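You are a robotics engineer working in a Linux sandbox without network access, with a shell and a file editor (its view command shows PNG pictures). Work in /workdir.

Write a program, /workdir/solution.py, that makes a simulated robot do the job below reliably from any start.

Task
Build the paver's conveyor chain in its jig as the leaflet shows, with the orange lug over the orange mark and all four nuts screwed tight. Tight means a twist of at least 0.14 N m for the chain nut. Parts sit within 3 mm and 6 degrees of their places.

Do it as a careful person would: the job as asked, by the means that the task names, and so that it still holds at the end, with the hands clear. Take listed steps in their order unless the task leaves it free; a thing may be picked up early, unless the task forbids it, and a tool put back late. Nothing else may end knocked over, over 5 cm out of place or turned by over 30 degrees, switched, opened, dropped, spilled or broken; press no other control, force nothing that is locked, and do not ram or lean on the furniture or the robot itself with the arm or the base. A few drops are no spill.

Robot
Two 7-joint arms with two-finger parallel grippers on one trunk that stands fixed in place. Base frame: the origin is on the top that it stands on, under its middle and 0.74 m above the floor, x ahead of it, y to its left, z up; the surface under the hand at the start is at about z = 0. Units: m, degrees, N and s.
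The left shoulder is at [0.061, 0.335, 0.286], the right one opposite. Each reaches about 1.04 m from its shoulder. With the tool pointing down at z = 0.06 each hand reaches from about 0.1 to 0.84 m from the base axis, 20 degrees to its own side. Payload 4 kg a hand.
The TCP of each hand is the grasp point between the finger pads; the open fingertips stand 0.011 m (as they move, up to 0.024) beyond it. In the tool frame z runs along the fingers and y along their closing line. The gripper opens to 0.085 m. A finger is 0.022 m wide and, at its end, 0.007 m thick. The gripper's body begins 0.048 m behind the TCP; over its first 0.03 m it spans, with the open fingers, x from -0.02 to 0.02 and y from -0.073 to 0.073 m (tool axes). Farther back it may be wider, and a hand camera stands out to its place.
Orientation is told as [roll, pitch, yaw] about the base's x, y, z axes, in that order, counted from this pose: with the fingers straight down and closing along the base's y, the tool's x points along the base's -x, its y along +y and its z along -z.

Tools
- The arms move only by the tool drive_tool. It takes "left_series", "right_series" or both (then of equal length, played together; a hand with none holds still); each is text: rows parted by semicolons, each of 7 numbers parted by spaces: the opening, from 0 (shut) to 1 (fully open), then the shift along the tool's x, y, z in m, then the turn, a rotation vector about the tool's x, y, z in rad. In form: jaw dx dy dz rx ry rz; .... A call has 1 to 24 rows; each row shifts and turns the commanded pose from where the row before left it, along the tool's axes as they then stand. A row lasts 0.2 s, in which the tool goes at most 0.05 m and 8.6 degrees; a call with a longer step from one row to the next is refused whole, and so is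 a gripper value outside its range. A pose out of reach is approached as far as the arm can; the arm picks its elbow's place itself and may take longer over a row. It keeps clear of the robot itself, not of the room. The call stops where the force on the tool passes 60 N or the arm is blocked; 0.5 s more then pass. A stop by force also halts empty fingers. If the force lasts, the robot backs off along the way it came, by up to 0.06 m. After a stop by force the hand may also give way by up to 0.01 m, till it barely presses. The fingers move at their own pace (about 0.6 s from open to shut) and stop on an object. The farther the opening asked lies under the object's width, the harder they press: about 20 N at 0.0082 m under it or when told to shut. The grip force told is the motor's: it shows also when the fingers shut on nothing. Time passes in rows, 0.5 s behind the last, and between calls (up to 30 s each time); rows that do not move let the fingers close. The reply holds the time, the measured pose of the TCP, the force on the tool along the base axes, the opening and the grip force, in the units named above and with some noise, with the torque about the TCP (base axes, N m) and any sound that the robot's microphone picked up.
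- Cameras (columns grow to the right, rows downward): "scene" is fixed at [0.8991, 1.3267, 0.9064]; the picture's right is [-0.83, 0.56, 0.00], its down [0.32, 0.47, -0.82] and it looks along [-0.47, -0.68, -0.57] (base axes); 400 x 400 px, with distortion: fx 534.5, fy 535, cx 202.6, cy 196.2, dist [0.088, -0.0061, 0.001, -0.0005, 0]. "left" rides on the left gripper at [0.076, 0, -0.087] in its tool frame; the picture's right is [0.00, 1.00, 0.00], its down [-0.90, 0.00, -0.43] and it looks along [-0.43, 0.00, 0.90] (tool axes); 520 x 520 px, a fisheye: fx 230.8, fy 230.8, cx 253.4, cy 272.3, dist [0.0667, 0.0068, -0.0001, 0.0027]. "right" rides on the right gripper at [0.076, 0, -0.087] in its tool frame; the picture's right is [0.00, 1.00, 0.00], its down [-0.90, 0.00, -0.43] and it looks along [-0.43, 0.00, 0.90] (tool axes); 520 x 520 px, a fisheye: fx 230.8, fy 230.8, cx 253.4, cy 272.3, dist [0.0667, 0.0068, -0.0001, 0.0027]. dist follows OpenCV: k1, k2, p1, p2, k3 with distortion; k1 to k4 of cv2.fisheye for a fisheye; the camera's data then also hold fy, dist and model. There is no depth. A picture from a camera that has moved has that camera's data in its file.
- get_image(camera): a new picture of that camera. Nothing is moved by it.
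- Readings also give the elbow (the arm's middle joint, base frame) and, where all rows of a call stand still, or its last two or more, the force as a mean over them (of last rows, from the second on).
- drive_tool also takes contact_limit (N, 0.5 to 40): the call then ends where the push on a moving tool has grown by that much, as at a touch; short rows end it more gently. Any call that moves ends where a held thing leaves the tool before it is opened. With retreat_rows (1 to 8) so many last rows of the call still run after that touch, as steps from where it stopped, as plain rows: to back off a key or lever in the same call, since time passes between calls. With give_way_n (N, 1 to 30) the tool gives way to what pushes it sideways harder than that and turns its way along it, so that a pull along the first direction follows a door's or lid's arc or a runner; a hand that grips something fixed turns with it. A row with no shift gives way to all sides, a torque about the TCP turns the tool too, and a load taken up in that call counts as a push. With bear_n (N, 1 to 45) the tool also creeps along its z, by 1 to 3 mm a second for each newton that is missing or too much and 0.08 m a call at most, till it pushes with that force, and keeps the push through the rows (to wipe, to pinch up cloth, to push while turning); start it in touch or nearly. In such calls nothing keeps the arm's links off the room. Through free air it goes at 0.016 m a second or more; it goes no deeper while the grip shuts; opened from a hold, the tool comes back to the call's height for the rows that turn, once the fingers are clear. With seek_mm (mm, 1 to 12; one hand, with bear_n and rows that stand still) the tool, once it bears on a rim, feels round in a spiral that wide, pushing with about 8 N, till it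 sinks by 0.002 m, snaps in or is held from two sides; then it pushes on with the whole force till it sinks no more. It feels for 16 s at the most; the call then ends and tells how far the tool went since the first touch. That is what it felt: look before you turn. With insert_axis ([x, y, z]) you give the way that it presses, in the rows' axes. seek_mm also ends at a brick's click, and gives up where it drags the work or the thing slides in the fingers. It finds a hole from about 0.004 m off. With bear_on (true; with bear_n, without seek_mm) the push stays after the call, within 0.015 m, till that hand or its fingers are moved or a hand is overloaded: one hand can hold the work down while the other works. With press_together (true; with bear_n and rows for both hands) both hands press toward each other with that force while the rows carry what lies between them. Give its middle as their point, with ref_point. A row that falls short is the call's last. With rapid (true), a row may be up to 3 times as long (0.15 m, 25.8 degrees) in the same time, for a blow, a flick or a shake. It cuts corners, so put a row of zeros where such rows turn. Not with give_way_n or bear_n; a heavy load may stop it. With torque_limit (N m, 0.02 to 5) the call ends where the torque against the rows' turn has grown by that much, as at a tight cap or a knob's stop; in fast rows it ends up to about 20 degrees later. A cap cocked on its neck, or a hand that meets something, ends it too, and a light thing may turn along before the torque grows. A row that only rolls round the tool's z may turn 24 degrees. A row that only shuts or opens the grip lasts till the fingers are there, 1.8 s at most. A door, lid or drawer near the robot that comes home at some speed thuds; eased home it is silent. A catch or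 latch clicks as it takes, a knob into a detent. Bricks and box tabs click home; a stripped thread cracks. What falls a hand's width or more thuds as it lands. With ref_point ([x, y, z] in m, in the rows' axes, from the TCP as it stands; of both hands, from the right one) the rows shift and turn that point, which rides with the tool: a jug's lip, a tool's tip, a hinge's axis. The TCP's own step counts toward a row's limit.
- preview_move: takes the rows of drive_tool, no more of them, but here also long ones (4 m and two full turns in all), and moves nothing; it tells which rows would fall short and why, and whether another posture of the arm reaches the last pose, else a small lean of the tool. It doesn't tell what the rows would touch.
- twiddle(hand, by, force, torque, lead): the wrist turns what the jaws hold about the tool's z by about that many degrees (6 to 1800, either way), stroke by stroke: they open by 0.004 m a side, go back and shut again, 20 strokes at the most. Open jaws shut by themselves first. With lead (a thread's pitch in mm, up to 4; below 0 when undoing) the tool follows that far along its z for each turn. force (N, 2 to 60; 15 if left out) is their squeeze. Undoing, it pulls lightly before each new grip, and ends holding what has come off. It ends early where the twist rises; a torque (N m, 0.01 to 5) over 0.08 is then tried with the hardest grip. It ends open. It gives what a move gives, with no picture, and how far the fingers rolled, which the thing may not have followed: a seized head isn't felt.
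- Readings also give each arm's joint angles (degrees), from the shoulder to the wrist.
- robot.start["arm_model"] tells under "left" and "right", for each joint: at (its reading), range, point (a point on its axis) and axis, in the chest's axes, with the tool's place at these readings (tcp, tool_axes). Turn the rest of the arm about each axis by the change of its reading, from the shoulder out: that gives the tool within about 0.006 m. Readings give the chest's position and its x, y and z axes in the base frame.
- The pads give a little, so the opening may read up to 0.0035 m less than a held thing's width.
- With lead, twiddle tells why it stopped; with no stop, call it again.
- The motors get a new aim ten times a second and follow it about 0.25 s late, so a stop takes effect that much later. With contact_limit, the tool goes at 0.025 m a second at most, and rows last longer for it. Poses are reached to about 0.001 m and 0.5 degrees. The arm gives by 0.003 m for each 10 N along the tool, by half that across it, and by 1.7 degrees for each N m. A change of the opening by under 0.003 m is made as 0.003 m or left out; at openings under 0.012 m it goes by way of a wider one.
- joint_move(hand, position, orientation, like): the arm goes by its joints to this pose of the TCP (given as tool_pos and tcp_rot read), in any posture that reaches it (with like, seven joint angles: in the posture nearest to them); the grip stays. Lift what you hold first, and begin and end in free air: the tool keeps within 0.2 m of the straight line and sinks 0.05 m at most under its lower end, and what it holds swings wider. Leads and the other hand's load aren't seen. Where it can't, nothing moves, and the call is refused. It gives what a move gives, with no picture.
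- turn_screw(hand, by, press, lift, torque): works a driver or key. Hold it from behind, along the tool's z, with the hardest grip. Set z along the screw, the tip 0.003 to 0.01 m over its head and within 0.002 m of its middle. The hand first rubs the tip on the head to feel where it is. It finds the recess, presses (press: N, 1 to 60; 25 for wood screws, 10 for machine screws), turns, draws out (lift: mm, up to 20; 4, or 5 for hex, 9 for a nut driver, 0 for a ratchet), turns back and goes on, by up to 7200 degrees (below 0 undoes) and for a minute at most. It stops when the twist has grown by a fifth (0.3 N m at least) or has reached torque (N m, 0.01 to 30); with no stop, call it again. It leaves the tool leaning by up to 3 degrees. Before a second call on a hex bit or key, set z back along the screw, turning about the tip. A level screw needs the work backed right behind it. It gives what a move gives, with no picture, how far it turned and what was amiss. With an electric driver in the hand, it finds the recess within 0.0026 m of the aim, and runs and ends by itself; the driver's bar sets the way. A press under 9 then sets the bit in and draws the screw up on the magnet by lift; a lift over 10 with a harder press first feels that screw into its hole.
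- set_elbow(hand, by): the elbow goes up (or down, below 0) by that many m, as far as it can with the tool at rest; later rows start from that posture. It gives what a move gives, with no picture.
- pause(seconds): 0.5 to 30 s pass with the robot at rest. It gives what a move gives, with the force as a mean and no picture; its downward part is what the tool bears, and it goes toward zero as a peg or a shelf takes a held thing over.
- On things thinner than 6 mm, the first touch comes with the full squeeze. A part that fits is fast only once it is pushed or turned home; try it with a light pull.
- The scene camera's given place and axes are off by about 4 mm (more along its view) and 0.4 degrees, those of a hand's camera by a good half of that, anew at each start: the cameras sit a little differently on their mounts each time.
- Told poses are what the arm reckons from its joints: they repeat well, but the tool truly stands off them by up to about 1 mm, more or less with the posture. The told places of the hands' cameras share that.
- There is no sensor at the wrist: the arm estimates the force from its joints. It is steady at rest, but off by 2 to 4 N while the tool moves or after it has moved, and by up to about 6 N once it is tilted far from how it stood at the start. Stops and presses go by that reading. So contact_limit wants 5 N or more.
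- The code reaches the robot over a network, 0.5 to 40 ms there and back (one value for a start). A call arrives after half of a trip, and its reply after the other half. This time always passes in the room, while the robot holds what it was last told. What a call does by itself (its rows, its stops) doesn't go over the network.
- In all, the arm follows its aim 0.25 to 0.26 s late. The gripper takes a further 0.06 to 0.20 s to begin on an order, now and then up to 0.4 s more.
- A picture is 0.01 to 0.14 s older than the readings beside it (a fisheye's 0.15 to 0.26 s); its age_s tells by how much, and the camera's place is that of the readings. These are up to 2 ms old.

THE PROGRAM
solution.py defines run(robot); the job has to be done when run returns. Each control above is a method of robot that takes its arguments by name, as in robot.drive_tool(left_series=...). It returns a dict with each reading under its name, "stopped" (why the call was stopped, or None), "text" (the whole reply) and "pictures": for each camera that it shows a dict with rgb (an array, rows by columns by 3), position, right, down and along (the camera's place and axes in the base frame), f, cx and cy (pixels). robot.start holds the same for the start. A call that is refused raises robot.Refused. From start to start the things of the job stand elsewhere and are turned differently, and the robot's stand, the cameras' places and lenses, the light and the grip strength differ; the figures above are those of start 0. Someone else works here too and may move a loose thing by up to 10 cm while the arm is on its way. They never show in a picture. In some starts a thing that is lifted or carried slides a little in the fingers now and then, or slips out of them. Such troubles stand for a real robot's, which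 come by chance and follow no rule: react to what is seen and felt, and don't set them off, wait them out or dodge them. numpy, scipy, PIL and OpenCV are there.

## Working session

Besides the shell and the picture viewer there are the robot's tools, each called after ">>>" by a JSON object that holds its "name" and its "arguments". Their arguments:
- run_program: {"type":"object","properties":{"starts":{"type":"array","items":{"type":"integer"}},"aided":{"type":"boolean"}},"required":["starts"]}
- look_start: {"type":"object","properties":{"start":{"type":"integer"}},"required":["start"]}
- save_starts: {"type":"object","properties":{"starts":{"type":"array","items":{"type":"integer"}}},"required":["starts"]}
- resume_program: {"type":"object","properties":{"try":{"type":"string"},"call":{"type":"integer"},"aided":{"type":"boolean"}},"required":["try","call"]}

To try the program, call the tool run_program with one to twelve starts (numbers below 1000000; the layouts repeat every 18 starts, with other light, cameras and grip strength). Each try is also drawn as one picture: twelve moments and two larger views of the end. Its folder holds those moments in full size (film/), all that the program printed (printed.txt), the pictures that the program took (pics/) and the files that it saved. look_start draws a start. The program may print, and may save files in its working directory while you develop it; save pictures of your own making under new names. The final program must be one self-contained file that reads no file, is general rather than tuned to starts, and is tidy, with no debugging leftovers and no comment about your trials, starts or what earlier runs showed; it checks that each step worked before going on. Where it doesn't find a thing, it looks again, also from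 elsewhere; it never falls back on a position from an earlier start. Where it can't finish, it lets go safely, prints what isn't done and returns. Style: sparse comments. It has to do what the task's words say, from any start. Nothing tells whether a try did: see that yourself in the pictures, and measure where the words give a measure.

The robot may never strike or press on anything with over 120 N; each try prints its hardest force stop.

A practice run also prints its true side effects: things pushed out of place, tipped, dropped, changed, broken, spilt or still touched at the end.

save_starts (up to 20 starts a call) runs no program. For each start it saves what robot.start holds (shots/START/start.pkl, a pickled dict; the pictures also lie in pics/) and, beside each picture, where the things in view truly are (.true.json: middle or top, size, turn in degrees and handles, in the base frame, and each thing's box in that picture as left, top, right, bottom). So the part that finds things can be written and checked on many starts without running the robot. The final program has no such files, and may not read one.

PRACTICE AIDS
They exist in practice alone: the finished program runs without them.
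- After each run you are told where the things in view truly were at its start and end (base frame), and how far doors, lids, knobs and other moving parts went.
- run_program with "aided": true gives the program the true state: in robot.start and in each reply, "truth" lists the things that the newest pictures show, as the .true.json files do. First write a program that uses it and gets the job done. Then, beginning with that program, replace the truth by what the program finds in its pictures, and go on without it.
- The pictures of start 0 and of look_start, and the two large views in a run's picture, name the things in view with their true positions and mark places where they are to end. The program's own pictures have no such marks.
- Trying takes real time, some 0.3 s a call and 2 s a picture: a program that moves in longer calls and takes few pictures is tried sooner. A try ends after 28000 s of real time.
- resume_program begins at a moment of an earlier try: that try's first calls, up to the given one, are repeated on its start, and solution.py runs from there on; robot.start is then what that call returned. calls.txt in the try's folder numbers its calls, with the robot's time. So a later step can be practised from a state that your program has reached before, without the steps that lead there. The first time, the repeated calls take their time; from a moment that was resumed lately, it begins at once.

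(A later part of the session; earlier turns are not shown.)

```bash
cd /workdir && cat src/50_job.py
```

```text
# ---------------------------------------------------------------- the job

# Places of the hands as wrist distance and heading from the shoulder, TCP height and tool yaw.
PARKS = {"left": [(0.36, 70, 0.3, 150), (0.45, 60, 0.25, 180), (0.45, 75, 0.25, 90)],
         "right": [(0.26, -10, 0.5, 300), (0.27, 0, 0.48, 220), (0.27, 10, 0.45, 120)]}
SURVEY = {"left": [(0.27, -25, 0.22, 90), (0.26, -72, 0.22, 110), (0.48, -62, 0.22, 150), (0.43, -18, 0.22, 180),
                   (0.54, 8, 0.22, 180), (0.47, 33, 0.22, 180), (0.27, 40, 0.22, 120)],
          "right": [(0.44, 80, 0.22, 90), (0.27, 66, 0.22, 140), (0.27, 45, 0.22, 180)]}
BACK_WALL = block(-1, 1, -1, -0.39, 0, 0.43)
BEHIND_JIG = block(-1, 1, -1, -0.125, 0, 0.28)


class Workplace:
    """What is known of the bench, and how the hands get about and look at it."""

    def __init__(self, robot):
        self.robot = robot
        self.hands = [Hand(robot, "right"), Hand(robot, "left")]
        self.busy = list(self.hands)
        self.jig = self.leaflet = None
        self.furniture, self.rack, self.loose, self.mounted = [], [], [], []

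    def room(self):
        return self.furniture + self.rack + self.loose + self.mounted

    def missing(self):
        counts = {kind: count - sum(part.kind == kind for part in self.loose + self.mounted)
                  for kind, count in COUNTS.items()}
        return {kind: count for kind, count in counts.items() if count > 0}

    def other(self, hand):
        return self.hands[hand is self.hands[0]]

    def cross(self, hand, goal, then=()):
        return hand.travel(goal, self.room(), TRUNK + self.other(hand).bodies(), then)

    def park(self, hand):
        if any(self.cross(hand, hand.linkage.from_polar(*place)) for place in PARKS[hand.name]):
            self.busy.remove(hand)

    def go(self, hand, goal, then=()):
        """Parks the other hand and brings this one to the goal; False if there is no way."""
        if self.other(hand) in self.busy:
            self.park(self.other(hand))
        if hand not in self.busy:
            self.busy.append(hand)
        return self.cross(hand, goal, then)

    def look(self, hand):
        hand.drive([hand.aim])
        picture = self.robot.get_image(camera=hand.name)["pictures"][hand.name]
        return View(picture, hand.pose, hand.width, hand.mount_error)

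    def tour(self, hand, poses):
        return [self.look(hand) for pose in poses if self.go(hand, pose)]

    def learn(self):
        self.spot_jig()
        views = []
        for hand in self.hands:
            views += self.calibrate_on_jig(hand)
            views += self.tour(hand, [hand.linkage.from_polar(*place) for place in SURVEY[hand.name]])
        self.loose = self.search(views, self.missing())
        bars = [part.pose.p for part in self.loose if part.pose.p[2] > RACK_TOP / 2]
        if bars:
            u, v, _ = self.jig.local(bars).T
            self.rack = [Body([block(u.min() - 0.045, u.max() + 0.045, np.median(v) - 0.034,
                                     np.median(v) + 0.034, 0, RACK_TOP)], self.jig)]

    def spot_jig(self):
        pictures = self.robot.start["pictures"]
        views = [View(pictures["scene"])] + [View(pictures[hand.name], hand.pose, hand.width) for hand in self.hands]
        self.jig = find_jig(views)
        for yaw in (90, 180, 270):
            if self.jig is None:
                hand = self.hands[1]
                views += self.tour(hand, [hand.linkage.from_polar(0.3, -20, 0.4, yaw)])
                self.jig = find_jig(views)
        if self.jig is None:
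            raise Trouble("the jig is not to be seen")
        self.furniture = [Body([BEHIND_JIG, BACK_WALL], self.jig)]

    def calibrate_on_jig(self, hand):
        views = []
        for height in (0.12, 0.15, 0.18):
            poses = []
            for u, yaw in ((0.05, 65), (0.05, 155), (-0.07, 245), (-0.07, 335)):
                pose = Pose(self.jig((u, 0, height)), pointing_down(self.jig.yaw + yaw))
                relative = hand.linkage.polar(pose)[3]
                poses.append(Pose(pose.p, about("z", np.clip(relative, 20, 340) - relative) @ pose.R))
            views += self.tour(hand, sorted(poses, key=lambda pose: -hand.linkage.polar(pose)[3]))
            if len(views) < 3:
                continue
            hand.mount_error, jig, support = calibrate(views, Body(JIG, find_jig(views) or self.jig))
            if support > 0.5:
                self.jig, self.leaflet = jig, find_leaflet(views, jig) or self.leaflet
                self.furniture = [Body(JIG, jig), Body([BACK_WALL], jig), self.leaflet or Body([BEHIND_JIG], jig)]
                if self.leaflet or height > 0.16:
                    return views
        raise Trouble("the jig does not look as it should")

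    def search(self, views, wanted):
        eyes = np.array([view.camera.p for view in views])
        reach = 0.05 + 0.7 * eyes[:, 2].max()
        known = TRUNK + self.furniture + self.loose + self.mounted
        return Search(views, eyes.min(0) - reach, eyes.max(0) + reach).parts(wanted, known)

    def measure_loose(self, view, part):
        """Fits a loose part to the view; False if it is not there."""
        others = [Body(DECK, self.jig)] + [other for other in self.loose + self.mounted if other is not part]
        if len(visible_edges(view, part, others)[0]) < 0.4 * len(features(part.kind)[0][1]):
            return True
        pose, support = fit([view], part, ON_BENCH, others, windows=(6, 3, 1.5, 1.5))
        if support > 0.38:
            part.pose = pose
        return support > 0.38

    def review(self, view, focus):
        """Measures the loose parts round a point afresh, and forgets those that have gone."""
        self.loose = [part for part in self.loose
                      if norm((part.pose.p - focus)[:2]) > 0.13 or self.measure_loose(view, part)]

    def look_round(self, point, yaws):
        """Views of a point on the bench from several sides."""
        def ease(hand):
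            return abs(hand.linkage.distance(point) - 0.42) + 0.1 * (hand not in self.busy)

        views = []
        for hand in sorted(self.hands, key=ease):
            ahead = hand.linkage.polar(hand.aim)[3] < 180
            for yaw in (yaws if ahead else yaws[::-1]) if len(views) < 3 else ():
                for back, height in ((0, 0.15), (0.05, 0.17), (0.1, 0.2), (0.16, 0.22)):
                    spot = point + back * self.jig.R[:, 1] * np.sign(0.05 - self.jig.local(point)[1])
                    distance, heading, *_ = hand.linkage.polar(Pose(spot, TOOL_DOWN))
                    hand.opening = FULL_OPENING
                    found = self.tour(hand, [hand.linkage.from_polar(np.clip(distance, 0.265, 0.66), heading, height, yaw)])
                    views += found
                    if found:
                        break
        return views

    def hunt(self, kind, point, hints):
        """Looks for the missing parts of a kind round a point, then all over the bench."""
        tiles = self.jig([(u, v, 0) for u in (-0.4, -0.16, 0.08, 0.32, 0.52) for v in (-0.07, 0.18)])
        tiles = [point, *sorted(tiles, key=lambda tile: norm(tile - point))]
        for yaws, tile in itertools.product(((70, 180, 290), (30, 130, 240)), tiles):
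            views = self.look_round(tile, yaws)
            if len(views) < 2:
                continue
            self.review(max(views, key=lambda view: view.quality(tile * (1, 1, 0))), tile)
            for lost, count in self.missing().items():
                for _ in range(count):
                    poses = [part.pose for part in self.search(views, {lost: 2})] + hints * (lost == kind)
                    search = StraySearch(views, self.jig, self.loose + self.mounted, self.leaflet)
                    self.loose += filter(None, [search.find(lost, tile, 0.2, poses)])
            if kind not in self.missing():
                return True
        return False

    def landings(self, part):
        """Free places for the part, each with the cost of taking it from there with the arm nearest the jig."""
        fitter = min(self.hands, key=lambda hand: hand.linkage.distance(self.jig.p))
        spots = self.jig([(u, v, 0) for u in np.arange(-0.35, 0.43, 0.02) for v in np.arange(-0.15, 0.21, 0.02)])
        spots = spots[abs(fitter.linkage.distance(spots) - 0.44) < 0.16]
        bodies = TRUNK + [body for body in self.room() if body is not part]
        room = clearance(sized(spots + 0.005 * UP, rim_balls(part.kind)[:, 0].max() + 0.012)[:, None], bodies)
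        chosen = []
        for index in np.argsort(0.02 * norm(spots - self.jig.p) - room):
            if room[index] > 0 and all(norm(spots[index] - spot) > 0.06 for spot in chosen):
                chosen.append(spots[index])
        poses = [level(*spot[:2], 0, yaw) for spot in chosen[:24] for yaw in ANY_YAW]
        if not poses:
            return []
        pinch = PINCHES[part.kind][0]
        grasps = [variant @ tool for pose in poses for variant in alike(part.kind, pose) for tool, _ in pinch.tools((0,))]
        costs = station_costs(fitter, grasps, pinch, bodies).reshape(len(poses), -1).min(1)
        return [(pose, cost) for pose, cost in zip(poses, costs) if cost < 2]

    def measure_chain(self, view, focus, held=()):
        """Brings the jig and the parts on it into line with the picture."""
        pose, support = fit([view], Body(JIG, self.jig), (0.003, 0.003, 0.002, 0, 0, 0.005), [*held, *self.loose],
                            self.mounted, near=focus)
        if support < 0.3:
            raise Trouble("the jig is not seen well")
        shift, self.jig = pose @ self.jig.inverse(), pose
        for part in self.mounted:
            part.pose = shift @ part.pose
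        for part in self.mounted:
            if norm((part.pose.p - focus)[:2]) < 0.1:
                others = [Body(DECK, pose), *held, *[other for other in self.mounted if other is not part]]
                spin = 0 if part.kind == "roller" else 0.003
                found, support = fit([view], part, (2e-4, 2e-4, 0, 0, 0, spin), others, windows=(2.5, 1.5, 1.5))
                if support > 0.3:
                    part.pose = found

    def seat(self, kind, u, z):
        """Where a part belongs, going by the pins and bushes as they stand."""
        nominal = self.jig @ level(u * PITCH, 0, z)
        if kind == "pin link":
            return nominal
        carrier = "bushed link" if kind in ("roller", "inner bar") else "pin link"
        pegs = [part.pose((*hole, 0)) for part in self.mounted if part.kind == carrier for hole in HOLES]
        pegs = np.array(pegs + [self.jig((*post.corners[0], 0)) for post in POSTS if carrier == "pin link"])
        holes = nominal([(0, 0, 0)] if kind in ("roller", "nut") else [(*hole, 0) for hole in HOLES])
        mates = np.array([pegs[norm((pegs - hole)[:, :2]).argmin()] for hole in holes])
        along = mates[-1] - mates[0] if len(mates) > 1 else nominal.R[:, 0]
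        return level(*mates.mean(0)[:2], nominal.p[2], np.degrees(np.arctan2(along[1], along[0])))


def sits(kind, pose, seat):
    off = seat.inverse() @ pose
    turned = kind not in ("roller", "nut") and abs(wrap(off.yaw, SYMMETRY[kind])) > 4
    return norm(off.p[:2]) < 0.0028 and abs(off.p[2]) < 0.0022 and off.tilt < 4 and not turned


def require(why, what):
    if why:
        raise Trouble(f"{what} was stopped ({why})")


class Job(Workplace):
    def __init__(self, robot):
        super().__init__(robot)
        self.plan = self.held = self.last_seen = None
        self.tightened = False

    # ---- taking and leaving parts

    def choose(self, kind, seat):
        """The best plan for a part of this kind. One that lies on the jig goes first."""
        def best(plans):
            return cheapest(plan._replace(cost=plan.cost + 0.5 * (plan.hand not in self.busy))
                            for plan in plans if plan)

        parts, bodies = [part for part in self.loose if part.kind == kind], TRUNK + self.room()
        parts = [part for part in parts if (abs(self.jig.local(part.pose.p)[:2]) < (0.23, 0.05)).all()] or parts
        pairs = list(itertools.product(self.hands, parts))
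        plan = best(fitting_plan(hand, part, seat, bodies) for hand, part in pairs)
        if plan is None or plan.cost > STAGING_COST + 1:
            plan = best([plan] + [staging_plan(hand, part, self.landings(part), bodies) for hand, part in pairs])
        if plan is None:
            raise Trouble(f"no {kind} can be taken as it lies")
        return plan

    def approach(self, hand, goal):
        """Brings the hand over a pose to which it can then be lowered."""
        if self.go(hand, hand.hover(goal), then=[goal]):
            return True
        hand.shunned.append(goal)
        return False

    def fetch(self, plan):
        hand, part, pinch = plan.hand, plan.part, plan.pinch
        part.pose, self.last_seen, hand.opening = plan.source, plan.source.p, pinch.opening
        if not self.approach(hand, plan.source @ plan.tool):
            raise Trouble(f"there is no way to the {part.kind}")
        view = self.look(hand)
        self.review(view, part.pose.p)
        if self.missing():
            self.loose += [found for found in self.search([view], self.missing()) if self.measure_loose(view, found)]
        if part not in self.loose or norm(part.pose.p - plan.source.p) > 0.008:
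            raise Trouble(f"the {part.kind} has moved")
        grasp = part.pose @ plan.tool
        if station_costs(hand, [grasp], pinch, TRUNK + self.room())[0] == np.inf:
            raise Trouble(f"something is in the way of the {part.kind}")
        self.loose.remove(part)
        hand.shunned.append(grasp)
        why = hand.lower(grasp, limit=10)
        require(hand.pose.p[2] > grasp.p[2] + 0.002 and why, f"reaching for the {part.kind}")
        if why:
            hand.drive([hand.aim.shifted(0.0015 * UP)])
        hand.jaws(0)
        self.plan, self.held = plan, hand.pose.inverse() @ part.pose
        self.held.p[1] = plan.tool.inverse().p[1]
        hand.load = carried(self.held, rim_balls(part.kind)[::2])
        self.check_grip()
        hand.shunned.pop()
        self.lift()

    def lift(self):
        """Lifts the held part: off a pin it is undone or drawn by feel."""
        hand, part = self.plan.hand, self.plan.part
        pose = hand.pose @ self.held
        on_chain = pose.p[2] < 0.075 and (abs(self.jig.local(pose.p)[:2]) < (0.2, 0.02)).all()
        if on_chain and part.kind == "nut" and pose.p[2] > 0.056 and pose.tilt < 15:
            self.twiddle(hand, -1, hand.pose.p[2] + 0.076 - pose.p[2])
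            hand.jaws(0)
        require(hand.rise(**({"contact_limit": 25} if on_chain else {})), f"lifting the {part.kind}")
        self.check_grip()

    def holding(self):
        hand = self.plan.hand
        return hand.opening == 0 and abs(hand.width - self.plan.pinch.width) < 0.004

    def check_grip(self):
        if not self.holding():
            raise Trouble(f"the {self.plan.part.kind} is not in the fingers")

    def release(self):
        plan, self.plan = self.plan, None
        self.last_seen = plan.hand.pose.p
        plan.hand.jaws(max(plan.pinch.opening, plan.hand.width + 0.008))
        plan.hand.load = plan.hand.load[:0]
        require(plan.hand.rise(), "drawing the hand back")

    def put_down(self):
        """Stands the held part on a free spot, or lowers it where it is if there is no way to one."""
        hand, part = self.plan.hand, self.plan.part
        landings, goal = self.landings(part), None
        for _ in range(6 if landings else 0):
            plan = with_landing(self.plan._replace(tool=self.held.inverse()), landings, TRUNK + self.room())
            if plan.cost < np.inf and self.approach(hand, plan.target @ plan.tool):
                goal = plan.target @ plan.tool
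                break
        hand.lower((goal or hand.aim.shifted(-lowest(hand.shape(hand.aim)) * UP)).shifted(-0.0005 * UP), limit=8)
        kept = self.holding()
        self.release()
        if goal and kept:
            part.pose = Pose(plan.target.p * (1, 1, 0), turn(swing(plan.target.R[:, 2], UP)) @ plan.target.R)
            self.loose.append(part)

    # ---- fitting parts

    def sight(self):
        """Carries the part to where the camera sees both it and its place."""
        hand, goal = self.plan.hand, self.plan.target @ self.held.inverse()
        hover = hand.hover(goal)
        for offset in ((0.045, 0.03), (0.045, -0.03), (0.02, 0.04), (0.02, -0.04), (0, 0.05), (0, -0.05), (0, 0)):
            if self.go(hand, hover.shifted(hover.heading @ (*offset, 0)), then=[hover, goal]):
                return self.look(hand)
        hand.shunned.append(goal)
        raise Trouble("there is no way to the jig")

    def measure_held(self, view):
        """Finds the part in the fingers: as it was taken, unless it has clearly slid or swung."""
        self.check_grip()
        part, axes = self.plan.part, view.tool.heading
        spin = 0 if part.kind == "roller" else 0.1 if part.kind in ("pin link", "nut") else 0.02
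        part.pose, support = fit([view], Part(part.kind, view.tool @ self.held), (0.003, 0.001, 0.0005, 0.005, 0.02, spin),
                                 axes=axes, windows=(8, 4, 2, 1.5, 1.5))
        least = support + 0.1
        pivot = view.tool @ Pose((fingertip(self.plan.pinch.width) - 0.004) * UP)
        for x, z, pitch in itertools.product((-0.005, 0.005), (0, 0.005), (-20, -7, 7, 20)):
            start = pivot @ Pose((x, 0, z), about("y", pitch)) @ pivot.inverse() @ view.tool @ self.held
            pose, found = fit([view], Part(part.kind, start), (0.01, 0.001, 0.005, 0.005, 0.3, spin),
                              axes=axes, windows=(12, 8, 4, 2, 1.5, 1.5))
            if found > least:
                part.pose, support, least = pose, found, found
        if support < 0.3:
            raise Trouble(f"the {part.kind} is not seen in the fingers")
        self.held = view.tool.inverse() @ part.pose
        self.plan.hand.load = carried(self.held, rim_balls(part.kind)[::2])

    def mount(self, kind, u, z):
        plan, hand, part = self.plan, self.plan.hand, self.plan.part
        rims = [rim - z for rim in RIMS[kind]]
        for _ in range(3):
            view = self.sight()
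            self.measure_held(view)
            self.measure_chain(view, plan.target.p, [part])
            seat = self.seat(kind, u, z)
            yaw = part.pose.yaw if kind in ("roller", "nut") else seat.yaw + 180 * round((part.pose.yaw - seat.yaw) / 180)
            goal = level(*seat.p, yaw) @ self.held.inverse()
            slanted = kind == "nut" and goal.tilt < 175
            if slanted or station_costs(hand, [goal], plan.pinch, TRUNK + self.room())[0] == np.inf:
                raise Trouble(f"the {kind} can't be fitted as it is held")
            if self.screw(hand, goal) if kind == "nut" else self.slide(hand, goal, rims):
                self.release()
                return self.confirm(hand, Part(kind, level(*seat.p, yaw)), u, z)
            self.check_grip()
            self.lift() if kind != "nut" else require(hand.rise(contact_limit=25), "lifting the nut")
        hand.shunned.append(goal)
        raise Trouble(f"the {kind} does not go on")

    def slide(self, hand, goal, rims):
        """Lowers the part over its pins or into its pocket; False if it meets their rims."""
        if hand.lower(goal, rims) and self.holding():
            if hand.pose.p[2] - goal.p[2] > rims[-1] - 0.0035:
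                return False
            if hand.pose.p[2] - goal.p[2] > 0.002:
                hand.drive(straight(hand.aim, Pose(hand.aim.p * (1, 1, 0) + goal.p * UP, hand.aim.R)),
                           contact_limit=15, give_way_n=3)
        return True

    def screw(self, hand, goal):
        """Starts the nut on its thread and runs it down; False if it misses the pin."""
        hand.lower(goal.shifted(0.006 * UP), [0.008, 0.004], limit=6)
        if hand.pose.p[2] - goal.p[2] > 0.0125 or not self.holding():
            return False
        why = self.twiddle(hand, 1, goal.p[2] - 0.006)
        self.tightened = "twist" in (why or "") and hand.pose.p[2] < goal.p[2] + 0.0015
        return True

    def twiddle(self, hand, sense, z):
        """Turns a nut down (sense 1) or up (-1) until it stops or the tool has passed that height."""
        for _ in range(6):
            reply = self.robot.twiddle(hand=hand.name, by=1800 * sense, torque=0.25 if sense > 0 else 0.5,
                                       lead=1.75 * sense)
            hand.read(reply, lost=True)
            hand.opening = hand.width
            if reply["stopped"] or sense * (z - hand.pose.p[2]) > 0:
                break
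        return reply["stopped"]

    def confirm(self, hand, part, u, z):
        """Looks at the part that was let go; it counts as fitted only if it sits in its place."""
        kind, view = part.kind, self.look(hand)
        self.measure_chain(view, part.pose.p, [part])
        seat, others = self.seat(kind, u, z), [Body(DECK, self.jig), *self.mounted]
        starts = [level(*seat.p, part.pose.yaw + yaw) for yaw in ((0, 20, 40) if kind == "nut" else (0,))]
        spin = {"roller": 0, "nut": 0.2}.get(kind, 0.03)
        part.pose, support = max((fit([view], Part(kind, start), (0.002, 0.002, 0, 0, 0, spin), others)
                                  for start in starts), key=lambda found: found[1])
        free, better = fit([view], part, (0.002, 0.002, 0.004, 0.05, 0.05, spin), others, windows=(6, 4, 2.5, 1.5, 1.5))
        if support < 0.4 or not sits(kind, free if better > support + 0.1 else part.pose, seat):
            raise Trouble(f"the {kind} is not seen in its place")
        self.loose.append(part)

    # ---- the whole job

    def free_hands(self):
        if self.plan is not None:
            if self.holding() and not self.plan.hand.rise(contact_limit=25):
                self.put_down()
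            else:
                self.release()
        for hand in self.busy:
            hand.rise()

    def adopt(self, kind, seat):
        """Counts a part that sits in this place as fitted."""
        for part in self.loose:
            if part.kind == kind and sits(kind, part.pose, seat) and (self.tightened or kind != "nut"):
                self.loose.remove(part)
                self.mounted.append(Part(kind, level(*part.pose.p[:2], seat.p[2], part.pose.yaw)))
                return True
        return False

    def step(self, kind, u, z):
        self.tightened = False
        for _ in range(25):
            try:
                self.free_hands()
                seat = self.seat(kind, u, z)
                if self.adopt(kind, seat):
                    return
                if kind in self.missing():
                    if self.hunt(kind, self.last_seen, [seat]):
                        continue
                    break
                self.tightened = False
                self.fetch(self.choose(kind, seat))
                if self.plan.target is None:
                    self.put_down()
                else:
                    self.mount(kind, u, z)
            except (Trouble, self.robot.Refused) as trouble:
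                print(f"Trying again: {trouble}.")
        raise Trouble(f"a {kind} is not to be found" if kind in self.missing() else f"the {kind} would not go on")

    def build(self):
        self.learn()
        self.last_seen = self.jig.p
        for step in RECIPE:
            self.step(*step)

    def finish(self):
        """Lets go of whatever is held and takes the hands away."""
        for _ in range(3):
            try:
                self.free_hands()
                for hand in self.busy[:] if self.jig else []:
                    self.park(hand)
                return
            except (Trouble, self.robot.Refused) as trouble:
                print(f"Trying again: {trouble}.")


def run(robot):
    job = Job(robot)
    try:
        job.build()
        print("The chain is built and its nuts are tight.")
    except (Trouble, robot.Refused) as trouble:
        left = ", ".join(kind for kind, _, _ in RECIPE[len(job.mounted):])
        print(f"Not done: {trouble}. Still to be fitted: {left}.")
    job.finish()
```

```bash
cd /workdir && cat src/10_geom.py src/15_parts.py src/30_arm.py
```

```text
"""Builds the paver's conveyor chain in its jig.

The hand cameras are calibrated on the jig. Parts are found and measured by fitting their
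known shapes to picture edges, on the bench, in the fingers and after each is fitted.
Lengths are in m; angles are in degrees unless they are joint angles or rotation vectors.
"""
import functools
import itertools
from typing import NamedTuple

import cv2
import numpy as np
from scipy.spatial.transform import Rotation

UP = np.array([0.0, 0.0, 1.0])
TOOL_DOWN = np.diag([-1.0, 1.0, -1.0])


class Trouble(Exception):
    """A step did not work and may be tried again."""


# ---------------------------------------------------------------- geometry

def turn(vector):
    return cv2.Rodrigues(np.asarray(vector, float))[0]


def turn_vector(matrix):
    return Rotation.from_matrix(matrix).as_rotvec()


def about(axis, degrees):
    return turn(np.eye(3)["xyz".index(axis)] * np.radians(degrees))


def swing(source, target):
    """The least turn that takes one unit vector to another, as a rotation vector."""
    axis = np.cross(source, target)
    sine = np.linalg.norm(axis)
    return axis * np.arctan2(sine, source @ target) / max(sine, 1e-9)


def norm(vectors):
    return np.linalg.norm(vectors, axis=-1)


def wrap(degrees, period=360):
    return (degrees + period / 2) % period - period / 2


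class Pose:
    def __init__(self, p=(0, 0, 0), R=np.eye(3)):
        self.p, self.R = np.array(p, float), np.array(R, float)

    def __matmul__(self, other):
        return Pose(self(other.p), self.R @ other.R)

    def __call__(self, points):
        return np.asarray(points) @ self.R.T + self.p

    def local(self, points):
        return (np.asarray(points) - self.p) @ self.R

    def inverse(self):
        return Pose(-self.p @ self.R, self.R.T)

    def shifted(self, shift):
        return Pose(self.p + shift, self.R)

    def nudged(self, step):
        """Shifted by step[:3] and turned about its origin by step[3:], in its own axes."""
        return self @ Pose(step[:3], turn(step[3:]))

    @property
    def yaw(self):
        return np.degrees(np.arctan2(self.R[1, 0], self.R[0, 0]))

    @property
    def heading(self):
        """Level axes whose y runs along this pose's y."""
        return about("z", np.degrees(np.arctan2(-self.R[0, 1], self.R[1, 1])))

    @property
    def tilt(self):
        return np.degrees(np.arccos(np.clip(self.R[2, 2], -1, 1)))


def level(x, y, z=0.0, yaw=0.0):
    return Pose((x, y, z), about("z", yaw))


def pointing_down(yaw, pitch=0.0):
    return about("z", yaw) @ TOOL_DOWN @ about("y", pitch)


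class Solid:
    """A convex polygon grown by a radius and drawn out from z0 to z1, with bores (x, y, r)."""

    def __init__(self, corners, radius, z0, z1, bores=(), chamfer=0.0):
        self.corners = np.array(corners, float).reshape(-1, 2)
        self.sides = np.roll(self.corners, -1, axis=0) - self.corners
        self.radius, self.z0, self.z1 = radius, z0, z1
        self.bores, self.chamfer = bores, chamfer
        self.low = np.append(self.corners.min(0) - radius, z0)
        self.high = np.append(self.corners.max(0) + radius, z1)

    def distance(self, points):
        offset = points[..., None, :2] - self.corners
        along = (offset * self.sides).sum(-1) / np.maximum((self.sides ** 2).sum(-1), 1e-12)
        flat = norm(offset - np.clip(along, 0, 1)[..., None] * self.sides).min(-1)
        if len(self.corners) > 2:
            left = self.sides[:, 0] * offset[..., 1] - self.sides[:, 1] * offset[..., 0]
            flat = np.where((left > 0).all(-1), -flat, flat)
        flat = flat - self.radius
        for x, y, r in self.bores:
            flat = np.maximum(flat, r - norm(points[..., :2] - (x, y)))
        tall = np.maximum(self.z0 - points[..., 2], points[..., 2] - self.z1)
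        outside = np.hypot(np.maximum(flat, 0), np.maximum(tall, 0))
        return outside + np.minimum(np.maximum(flat, tall), 0)


def block(x0, x1, y0, y1, z0, z1, radius=0.0):
    x0, x1, y0, y1 = x0 + radius, x1 - radius, y0 + radius, y1 - radius
    return Solid([(x0, y0), (x1, y0), (x1, y1), (x0, y1)], radius, z0, z1)


class Body:
    def __init__(self, solids, pose=Pose()):
        self.solids, self.pose = solids, pose
        self.extent = max(norm(np.maximum(-solid.low, solid.high)) for solid in solids)

    def distance(self, points):
        points = self.pose.local(points)
        return np.min([solid.distance(points) for solid in self.solids], axis=0)


def rod(a, b, radius):
    a, b = np.array(a, float), np.array(b, float)
    length = norm(b - a)
    return Body([Solid((0, 0), radius, 0, length)], Pose(a, turn(swing(UP, (b - a) / length))))


def gaps(balls, bodies, enough=0.03):
    """The least gap, up to what is enough, from each set of balls (x, y, z, radius) to each body."""
    flat = balls.reshape(-1, 4)
    found = np.full((*balls.shape[:-2], len(bodies)), enough)
    low, high = (flat[:, :3] - flat[:, 3:]).min(0), (flat[:, :3] + flat[:, 3:]).max(0)
    for index, body in enumerate(bodies):
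        if norm(body.pose.p - np.clip(body.pose.p, low, high)) > body.extent + enough:
            continue
        local = body.pose.local(flat[:, :3])
        gap = np.full(len(flat), enough)
        for solid in body.solids:
            reach = flat[:, 3:] + enough
            near = ((local > solid.low - reach) & (local < solid.high + reach)).all(-1)
            if near.any():
                gap[near] = np.minimum(gap[near], solid.distance(local[near]) - flat[near, 3])
        found[..., index] = gap.reshape(balls.shape[:-1]).min(-1)
    return found


def clearance(balls, bodies):
    return gaps(balls, bodies).min(-1, initial=1.0)


def stack(poses):
    return Pose([pose.p for pose in poses], [pose.R for pose in poses])


def sized(centres, radii):
    return np.concatenate([centres, np.broadcast_to(radii, centres.shape[:-1])[..., None]], -1)


def carried(pose, balls):
    """The balls as a pose, or each of a stack of poses, carries them."""
    return sized(balls[:, :3] @ np.swapaxes(pose.R, -1, -2) + pose.p[..., None, :], balls[:, 3])


def lowest(balls):
    return (balls[..., 2] - balls[..., 3]).min(-1)

# ---------------------------------------------------------------- the parts

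PITCH, PLATE = 0.064, 0.006
HOLES = [(-PITCH / 2, 0), (PITCH / 2, 0)]
BASE_TOP, DECK_TOP, RACK_TOP = 0.01, 0.016, 0.013


def plate(bore=None):
    return Solid(HOLES, 0.018, 0, PLATE, [(x, y, bore) for x, y in HOLES] if bore else [])


SHAPES = {
    "pin link": [plate()] + [Solid(hole, 0.006, PLATE, 0.064, chamfer=0.001) for hole in HOLES],
    "bushed link": [plate(0.0067)] + [Solid(hole, 0.01, PLATE, 0.038, [(*hole, 0.0067)], 0.0008)
                                      for hole in HOLES],
    "roller": [Solid((0, 0), 0.016, 0, 0.025, [(0, 0, 0.0108)], 0.0005)],
    "inner bar": [plate(0.0108)],
    "outer bar": [plate(0.007)],
    "lug bar": [plate(0.007), Solid([(-0.016, 0.013), (0.016, 0.013), (0, 0.031)], 0.009, 0, PLATE,
                                    [(0, 0.029, 0.005)])],
    "nut": [Solid([(0.01097 * np.cos(a), 0.01097 * np.sin(a)) for a in np.arange(6) * np.pi / 3],
                  0, 0, 0.011, [(0, 0, 0.0065)], 0.0006)],
}
COUNTS = {"pin link": 2, "bushed link": 3, "roller": 6, "inner bar": 3, "outer bar": 1, "lug bar": 1, "nut": 4}
SYMMETRY = {**dict.fromkeys(SHAPES, 180), "roller": 1, "lug bar": 360, "nut": 60}
MARK = block(0.0335, 0.094, 0.033, 0.0445, BASE_TOP, BASE_TOP)
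POSTS = [Solid((side * 2.5 * PITCH, 0), 0.006, DECK_TOP, 0.052, chamfer=0.001) for side in (-1, 1)]
JIG = [block(-0.21, 0.21, -0.05, 0.05, 0, BASE_TOP, 0.008), MARK, *POSTS,
       block(-0.1855, 0.1855, -0.028, 0.028, BASE_TOP, DECK_TOP),
       *[block(x - 0.0524, x + 0.0524, -0.0203, 0.0203, DECK_TOP, DECK_TOP) for x in (-PITCH, PITCH)]]
DECK = [block(-0.1855, 0.1855, -0.028, 0.028, 0, DECK_TOP - 0.0005), *POSTS]
PAGE = block(-0.215, 0.215, -0.297, 0, -0.0005, 0)
LEAFLET = [block(-0.223, 0.223, -0.25, 0.006, 0, 0.305)]
RIMS = {"pin link": [DECK_TOP], "bushed link": [0.074, 0.052], "roller": [0.054], "inner bar": [0.054],
        "outer bar": [0.074], "lug bar": [0.074], "nut": [0.074]}
RECIPE = [
    *[("pin link", u, BASE_TOP) for u in (1, -1)],
    *[("bushed link", u, DECK_TOP) for u in (0, 2, -2)],
    *[("roller", u, DECK_TOP + PLATE) for u in (2.5, 1.5, 0.5, -0.5, -1.5, -2.5)],
    *[("inner bar", u, 0.047) for u in (2, 0, -2)],
    ("outer bar", -1, 0.054), ("lug bar", 1, 0.054),
    *[("nut", u, 0.06) for u in (1.5, 0.5, -0.5, -1.5)]]


# ---------------------------------------------------------------- the robot

FULL_OPENING = 0.085
WRIST_TO_TCP = 0.3095
UPPER_ARM, FOREARM = 0.4208, 0.3144
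CLEAR_HEIGHT = 0.09
ABOVE_PARTS = Body([block(-1.5, 1.5, -1.5, 1.5, -1, CLEAR_HEIGHT - 0.02)])
HAND_BALLS = [
    (0, 0, -0.088, 0.038), (0, 0, -0.13, 0.04), (0, 0, -0.18, 0.04), (0, 0, -0.24, 0.042),
    (0, 0, -0.31, 0.05), (0.082, 0, -0.102, 0.022), (0.05, 0, -0.125, 0.018),
    (0.065, 0.02, -0.17, 0.028), (0.065, -0.02, -0.17, 0.028), (-0.055, 0, -0.115, 0.026)]
TRUNK = [
    rod((0, 0, 0), (0, 0, 0.09), 0.045), Body([block(-0.12, 0.08, -0.026, 0.026, 0.08, 0.11)]),
    rod((0, 0, 0.1), (-0.09, 0, 0.8), 0.022), rod((-0.11, 0, 0.83), (0.0, 0, 0.83), 0.055),
    rod((0.06, 0.33, 0), (0.06, 0.33, 0.33), 0.05), rod((0.06, -0.33, 0), (0.06, -0.33, 0.33), 0.05)]


def fingertip(opening):
    """How far the fingertips stand beyond the TCP."""
    return np.sqrt(0.057 ** 2 - (opening / 2 - 0.005) ** 2) - 0.0325


@functools.cache
def hand_balls(opening):
    tip, half = fingertip(opening), opening / 2
    finger = [(x, half + 0.0035, tip - 0.0035, 0.0035) for x in (-0.008, 0, 0.008)]
    finger += [(x, half + 0.005, tip - depth, 0.005) for x in (-0.006, 0.006) for depth in (0.012, 0.022)]
    finger += [(0, half + 0.01, tip - 0.036, 0.011), (0, half + 0.016, tip - 0.058, 0.017),
               (0, 0.04 + 0.16 * opening, -0.075, 0.02)]
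    return np.array(finger + [(x, -y, z, r) for x, y, z, r in finger] + HAND_BALLS)


class Linkage:
    """How an arm stands, elbow up, for a pose of the tool or a stack of them."""

    def __init__(self, start, name):
        model = start["arm_model"][name]
        points = Pose(start["chest position"], np.array(start["chest axes"]).T)(model["point"])
        self.shoulder = np.append(points[0, :2], points[1, 2])
        self.sense = np.sign(model["axis"][0][2])

    def distance(self, points):
        return norm((points - self.shoulder)[..., :2])

    def joints(self, pose):
        wrist = pose.p - WRIST_TO_TCP * pose.R[..., 2]
        span = norm(wrist - self.shoulder)[..., None]
        along = (wrist - self.shoulder) / span
        upward = UP - along * along[..., 2:]
        foot = (span ** 2 + UPPER_ARM ** 2 - FOREARM ** 2) / (2 * span)
        rise = np.sqrt(np.maximum(UPPER_ARM ** 2 - foot ** 2, 0)) / norm(upward)[..., None]
        return self.shoulder + foot * along + rise * upward, wrist

    def spare(self, pose):
        """About how far the wrist is from where a joint reaches its limit."""
        elbow, wrist = self.joints(pose)
        span, out = norm(wrist - self.shoulder), self.distance(wrist)
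        bend = ((wrist - elbow) * pose.R[..., 2]).sum(-1) / FOREARM
        return np.min([span - 0.25, 0.725 - span, out - 0.15, 0.3 * (bend + 0.39)], axis=0)

    def balls(self, pose):
        elbow, wrist = self.joints(pose)
        upper = [self.shoulder + t * (elbow - self.shoulder) for t in (0.5, 0.75, 1)]
        return sized(np.stack(upper + [elbow + t * (wrist - elbow) for t in (0.2, 0.4, 0.6, 0.8)], -2), 0.048)

    def polar(self, pose):
        """Wrist distance and heading, TCP height, and the tool's yaw and lean from that heading."""
        _, y, z = np.moveaxis(pose.R, -1, 0)
        out = (pose.p - WRIST_TO_TCP * z - self.shoulder)[..., :2]
        outward = out / norm(out)[..., None]
        leftward = outward[..., ::-1] * (-1, 1)
        heading = np.degrees(np.arctan2(out[..., 1], out[..., 0]))
        closing = y + y[..., 2:] / (1 - z[..., 2:]) * (z - UP)
        yaw = np.degrees(np.arctan2(-closing[..., 0], closing[..., 1])) - heading
        lean = z[..., :2] / np.sinc(np.arccos(np.clip(-z[..., 2:], -1, 1)) / np.pi)
        return np.stack([norm(out), heading, pose.p[..., 2], yaw % 360,
                         (lean * leftward).sum(-1), -(lean * outward).sum(-1)], -1)

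    def from_polar(self, distance, heading, z, yaw, side=0.0, inward=0.0):
        facing = about("z", heading)
        R = facing @ turn((side, inward, 0)) @ pointing_down(yaw)
        p = self.shoulder + distance * facing[:, 0] + WRIST_TO_TCP * R[:, 2]
        return Pose((p[0], p[1], z), R)


def subdivide(pose_at, start):
    """Poses along pose_at(0..1) that lie no more than a row apart."""
    count = 1
    while True:
        poses = [start] + [pose_at(k / count) for k in range(1, count + 1)]
        worst = max(max(norm(b.p - a.p) / 0.047, norm((a.R - b.R).ravel()) / 0.202)
                    for a, b in zip(poses, poses[1:]))
        if worst <= 1:
            return poses[1:]
        count = max(count + 1, int(count * worst))


def straight(start, goal):
    spin = turn_vector(start.R.T @ goal.R)
    return subdivide(lambda t: Pose(start.p + t * (goal.p - start.p), start.R @ turn(t * spin)), start)


def detours(start, goal):
    """Ways between two polar poses as lists of keys, the shorter ones first."""
    def length(keys):
        return norm(np.diff(keys, axis=0) * (1, 0.008, 1, 0.006, 0.3, 0.3)).sum()

    chance = np.random.default_rng(0)
    ways = [[start, goal]]
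    for _ in range(1000):
        a, b = start.copy(), goal.copy()
        for key in (a, b):
            key[2] = max(key[2], chance.uniform(0, 0.4))
        vias = [a + t * (b - a) for t in np.sort(chance.uniform(-0.3, 1.3, chance.integers(3)).clip(0, 1))]
        for via in vias:
            free = [chance.triangular(0.26, 0.26, 0.62), via[1] + chance.normal(0, 15), chance.uniform(0.12, 0.5),
                    chance.uniform(40, 320), 0, 0]
            via[:] = np.where(chance.random(6) < 0.55, free, via)
        ways.append([start, a, *vias, b, goal])
    return sorted({round(length(keys), 3): keys for keys in ways[::-1]}.values(), key=length)


class Hand:
    def __init__(self, robot, name):
        self.robot, self.name = robot, name
        self.linkage = Linkage(robot.start, name)
        self.opening = FULL_OPENING
        self.mount_error = np.zeros(6)
        self.load = np.zeros((0, 4))
        self.shunned = []
        self.read(robot.start, lost=True)

    def read(self, reply, lost=False):
        """Takes the readings; the commanded pose is estimated afresh when it is lost."""
        def value(key):
            return np.array(reply[f"{self.name}_{key}"], float)
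        R = Rotation.from_euler("xyz", value("tcp_rot"), degrees=True).as_matrix() @ TOOL_DOWN
        self.pose = Pose(value("tool_pos"), R)
        self.width, self.elbow, self.roll = float(value("grip_width")), value("elbow"), value("joint angles")[6]
        if lost:
            self.aim, self.agreed = self.pose, 1

    def rows(self, poses):
        rows = []
        for a, b in zip([self.aim] + poses, poses):
            step = [self.opening / FULL_OPENING, *a.local(b.p), *turn_vector(a.R.T @ b.R)]
            rows.append(" ".join(f"{value:.6f}" for value in step))
        return {f"{self.name}_series": "; ".join(rows)}

    def drive(self, poses, **options):
        """Runs through the poses; returns why it was stopped, if it was."""
        for first in range(0, len(poses), 24):
            batch = poses[first:first + 24]
            reply = self.robot.drive_tool(**self.rows(batch), **options)
            self.read(reply)
            miss = self.pose.p - batch[-1].p
            twist = turn_vector(batch[-1].R.T @ self.pose.R)
            if reply["stopped"] or norm(miss) > 0.006 or norm(twist) > 0.04:
                self.read(reply, lost=True)
                return reply["stopped"] or "it fell short"
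            self.aim = batch[-1]
        self.agreed = min(self.agreed + 1, 12)
        self.aim = Pose(self.aim.p + miss / self.agreed, self.aim.R @ turn(twist / self.agreed))
        return None

    def lower(self, goal, rims=(), limit=12):
        """Goes over the goal and down to it by feel, slowly at the end and at the rims' heights above it."""
        top = max(self.aim.p[2] - goal.p[2], 1e-4)
        poses = straight(self.aim, goal.shifted(top * UP))
        if len(poses) > 1 or norm(poses[0].p - self.aim.p) > 0.01:
            why, poses = self.drive(poses), []
            if why:
                return why
        while top > 0:
            ahead = max([rim for rim in rims if rim - 0.004 < top] + [0])
            top = max(top - np.clip(top - ahead - 0.003, 0.0017, 0.04), 0)
            poses.append(goal.shifted(top * UP))
        return self.drive(poses, contact_limit=limit)

    def hover(self, pose):
        """The pose straight above in which the hand and its load clear the tops of the parts."""
        return pose.shifted(max(CLEAR_HEIGHT - lowest(self.shape(pose)), 0) * UP)

    def rise(self, **options):
        goal = self.hover(self.aim)
        if goal.p[2] < self.aim.p[2] + 0.012:
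            return None
        loosened = self.aim.shifted(0.01 * UP)
        return self.drive([loosened] + straight(loosened, goal), **options)

    def jaws(self, opening):
        self.opening = min(opening, FULL_OPENING)
        self.read(self.robot.drive_tool(**self.rows([self.aim])))

    def shape(self, pose):
        return carried(pose, np.vstack([hand_balls(self.opening), self.load]))

    def bodies(self):
        wrist = self.linkage.joints(self.pose)[1]
        return [rod(self.linkage.shoulder, self.elbow, 0.055), rod(self.elbow, wrist, 0.05),
                rod(wrist - 0.05 * self.pose.R[:, 2], self.pose((0, 0, 0.02)), 0.075)]

    def routes(self, goal, room, robot):
        """Ways round the shoulder to the goal that keep clear of the room and the rest of the robot."""
        def margins(poses):
            return np.concatenate([gaps(self.shape(poses), room + robot), gaps(self.linkage.balls(poses), room),
                                   self.linkage.spare(poses)[:, None] + 0.012], -1).min(0)

        start = self.linkage.polar(self.aim)
        by_joint = 180 + self.linkage.sense * self.roll
        start[3] = by_joint + wrap(start[3] - by_joint)
        need = np.minimum(margins(stack([self.aim, goal])) - 0.002, 0.012)
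        for keys in detours(start, self.linkage.polar(goal)):
            if (margins(stack([self.linkage.from_polar(*key) for key in keys])) <= need).any():
                continue
            route = [self.aim]
            for one, two in zip(keys, keys[1:]):
                if norm(two - one) > 1e-6:
                    route += subdivide(lambda t: self.linkage.from_polar(*(one + t * (two - one))), route[-1])
            if (margins(stack(route)) > need).all():
                yield route[1:] or [goal]

    def travel(self, goal, room, robot, then=()):
        """Goes to the goal if there is a way there, and on from there through the further poses."""
        room = [*room, ABOVE_PARTS]
        body = np.vstack([self.shape(goal), self.linkage.balls(goal)])
        if self.linkage.spare(goal) < -0.005 or clearance(body, room) < 0:
            return False
        for route in itertools.islice(self.routes(goal, room, robot), 25):
            every = -(-len(route) // (24 - len(then)))
            verdict = self.robot.preview_move(**self.rows([*route[::-every][::-1], *then]))["text"]
            if "no clear posture" in verdict:
                break
            if "fall short" not in verdict:
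                why = self.drive(route)
                if why:
                    raise Trouble(f"the {self.name} arm was stopped on its way: {why}")
                if self.linkage.joints(self.pose)[0][2] - self.elbow[2] > 0.012:
                    self.read(self.robot.set_elbow(hand=self.name, by=0.3))
                return True
        return False
```

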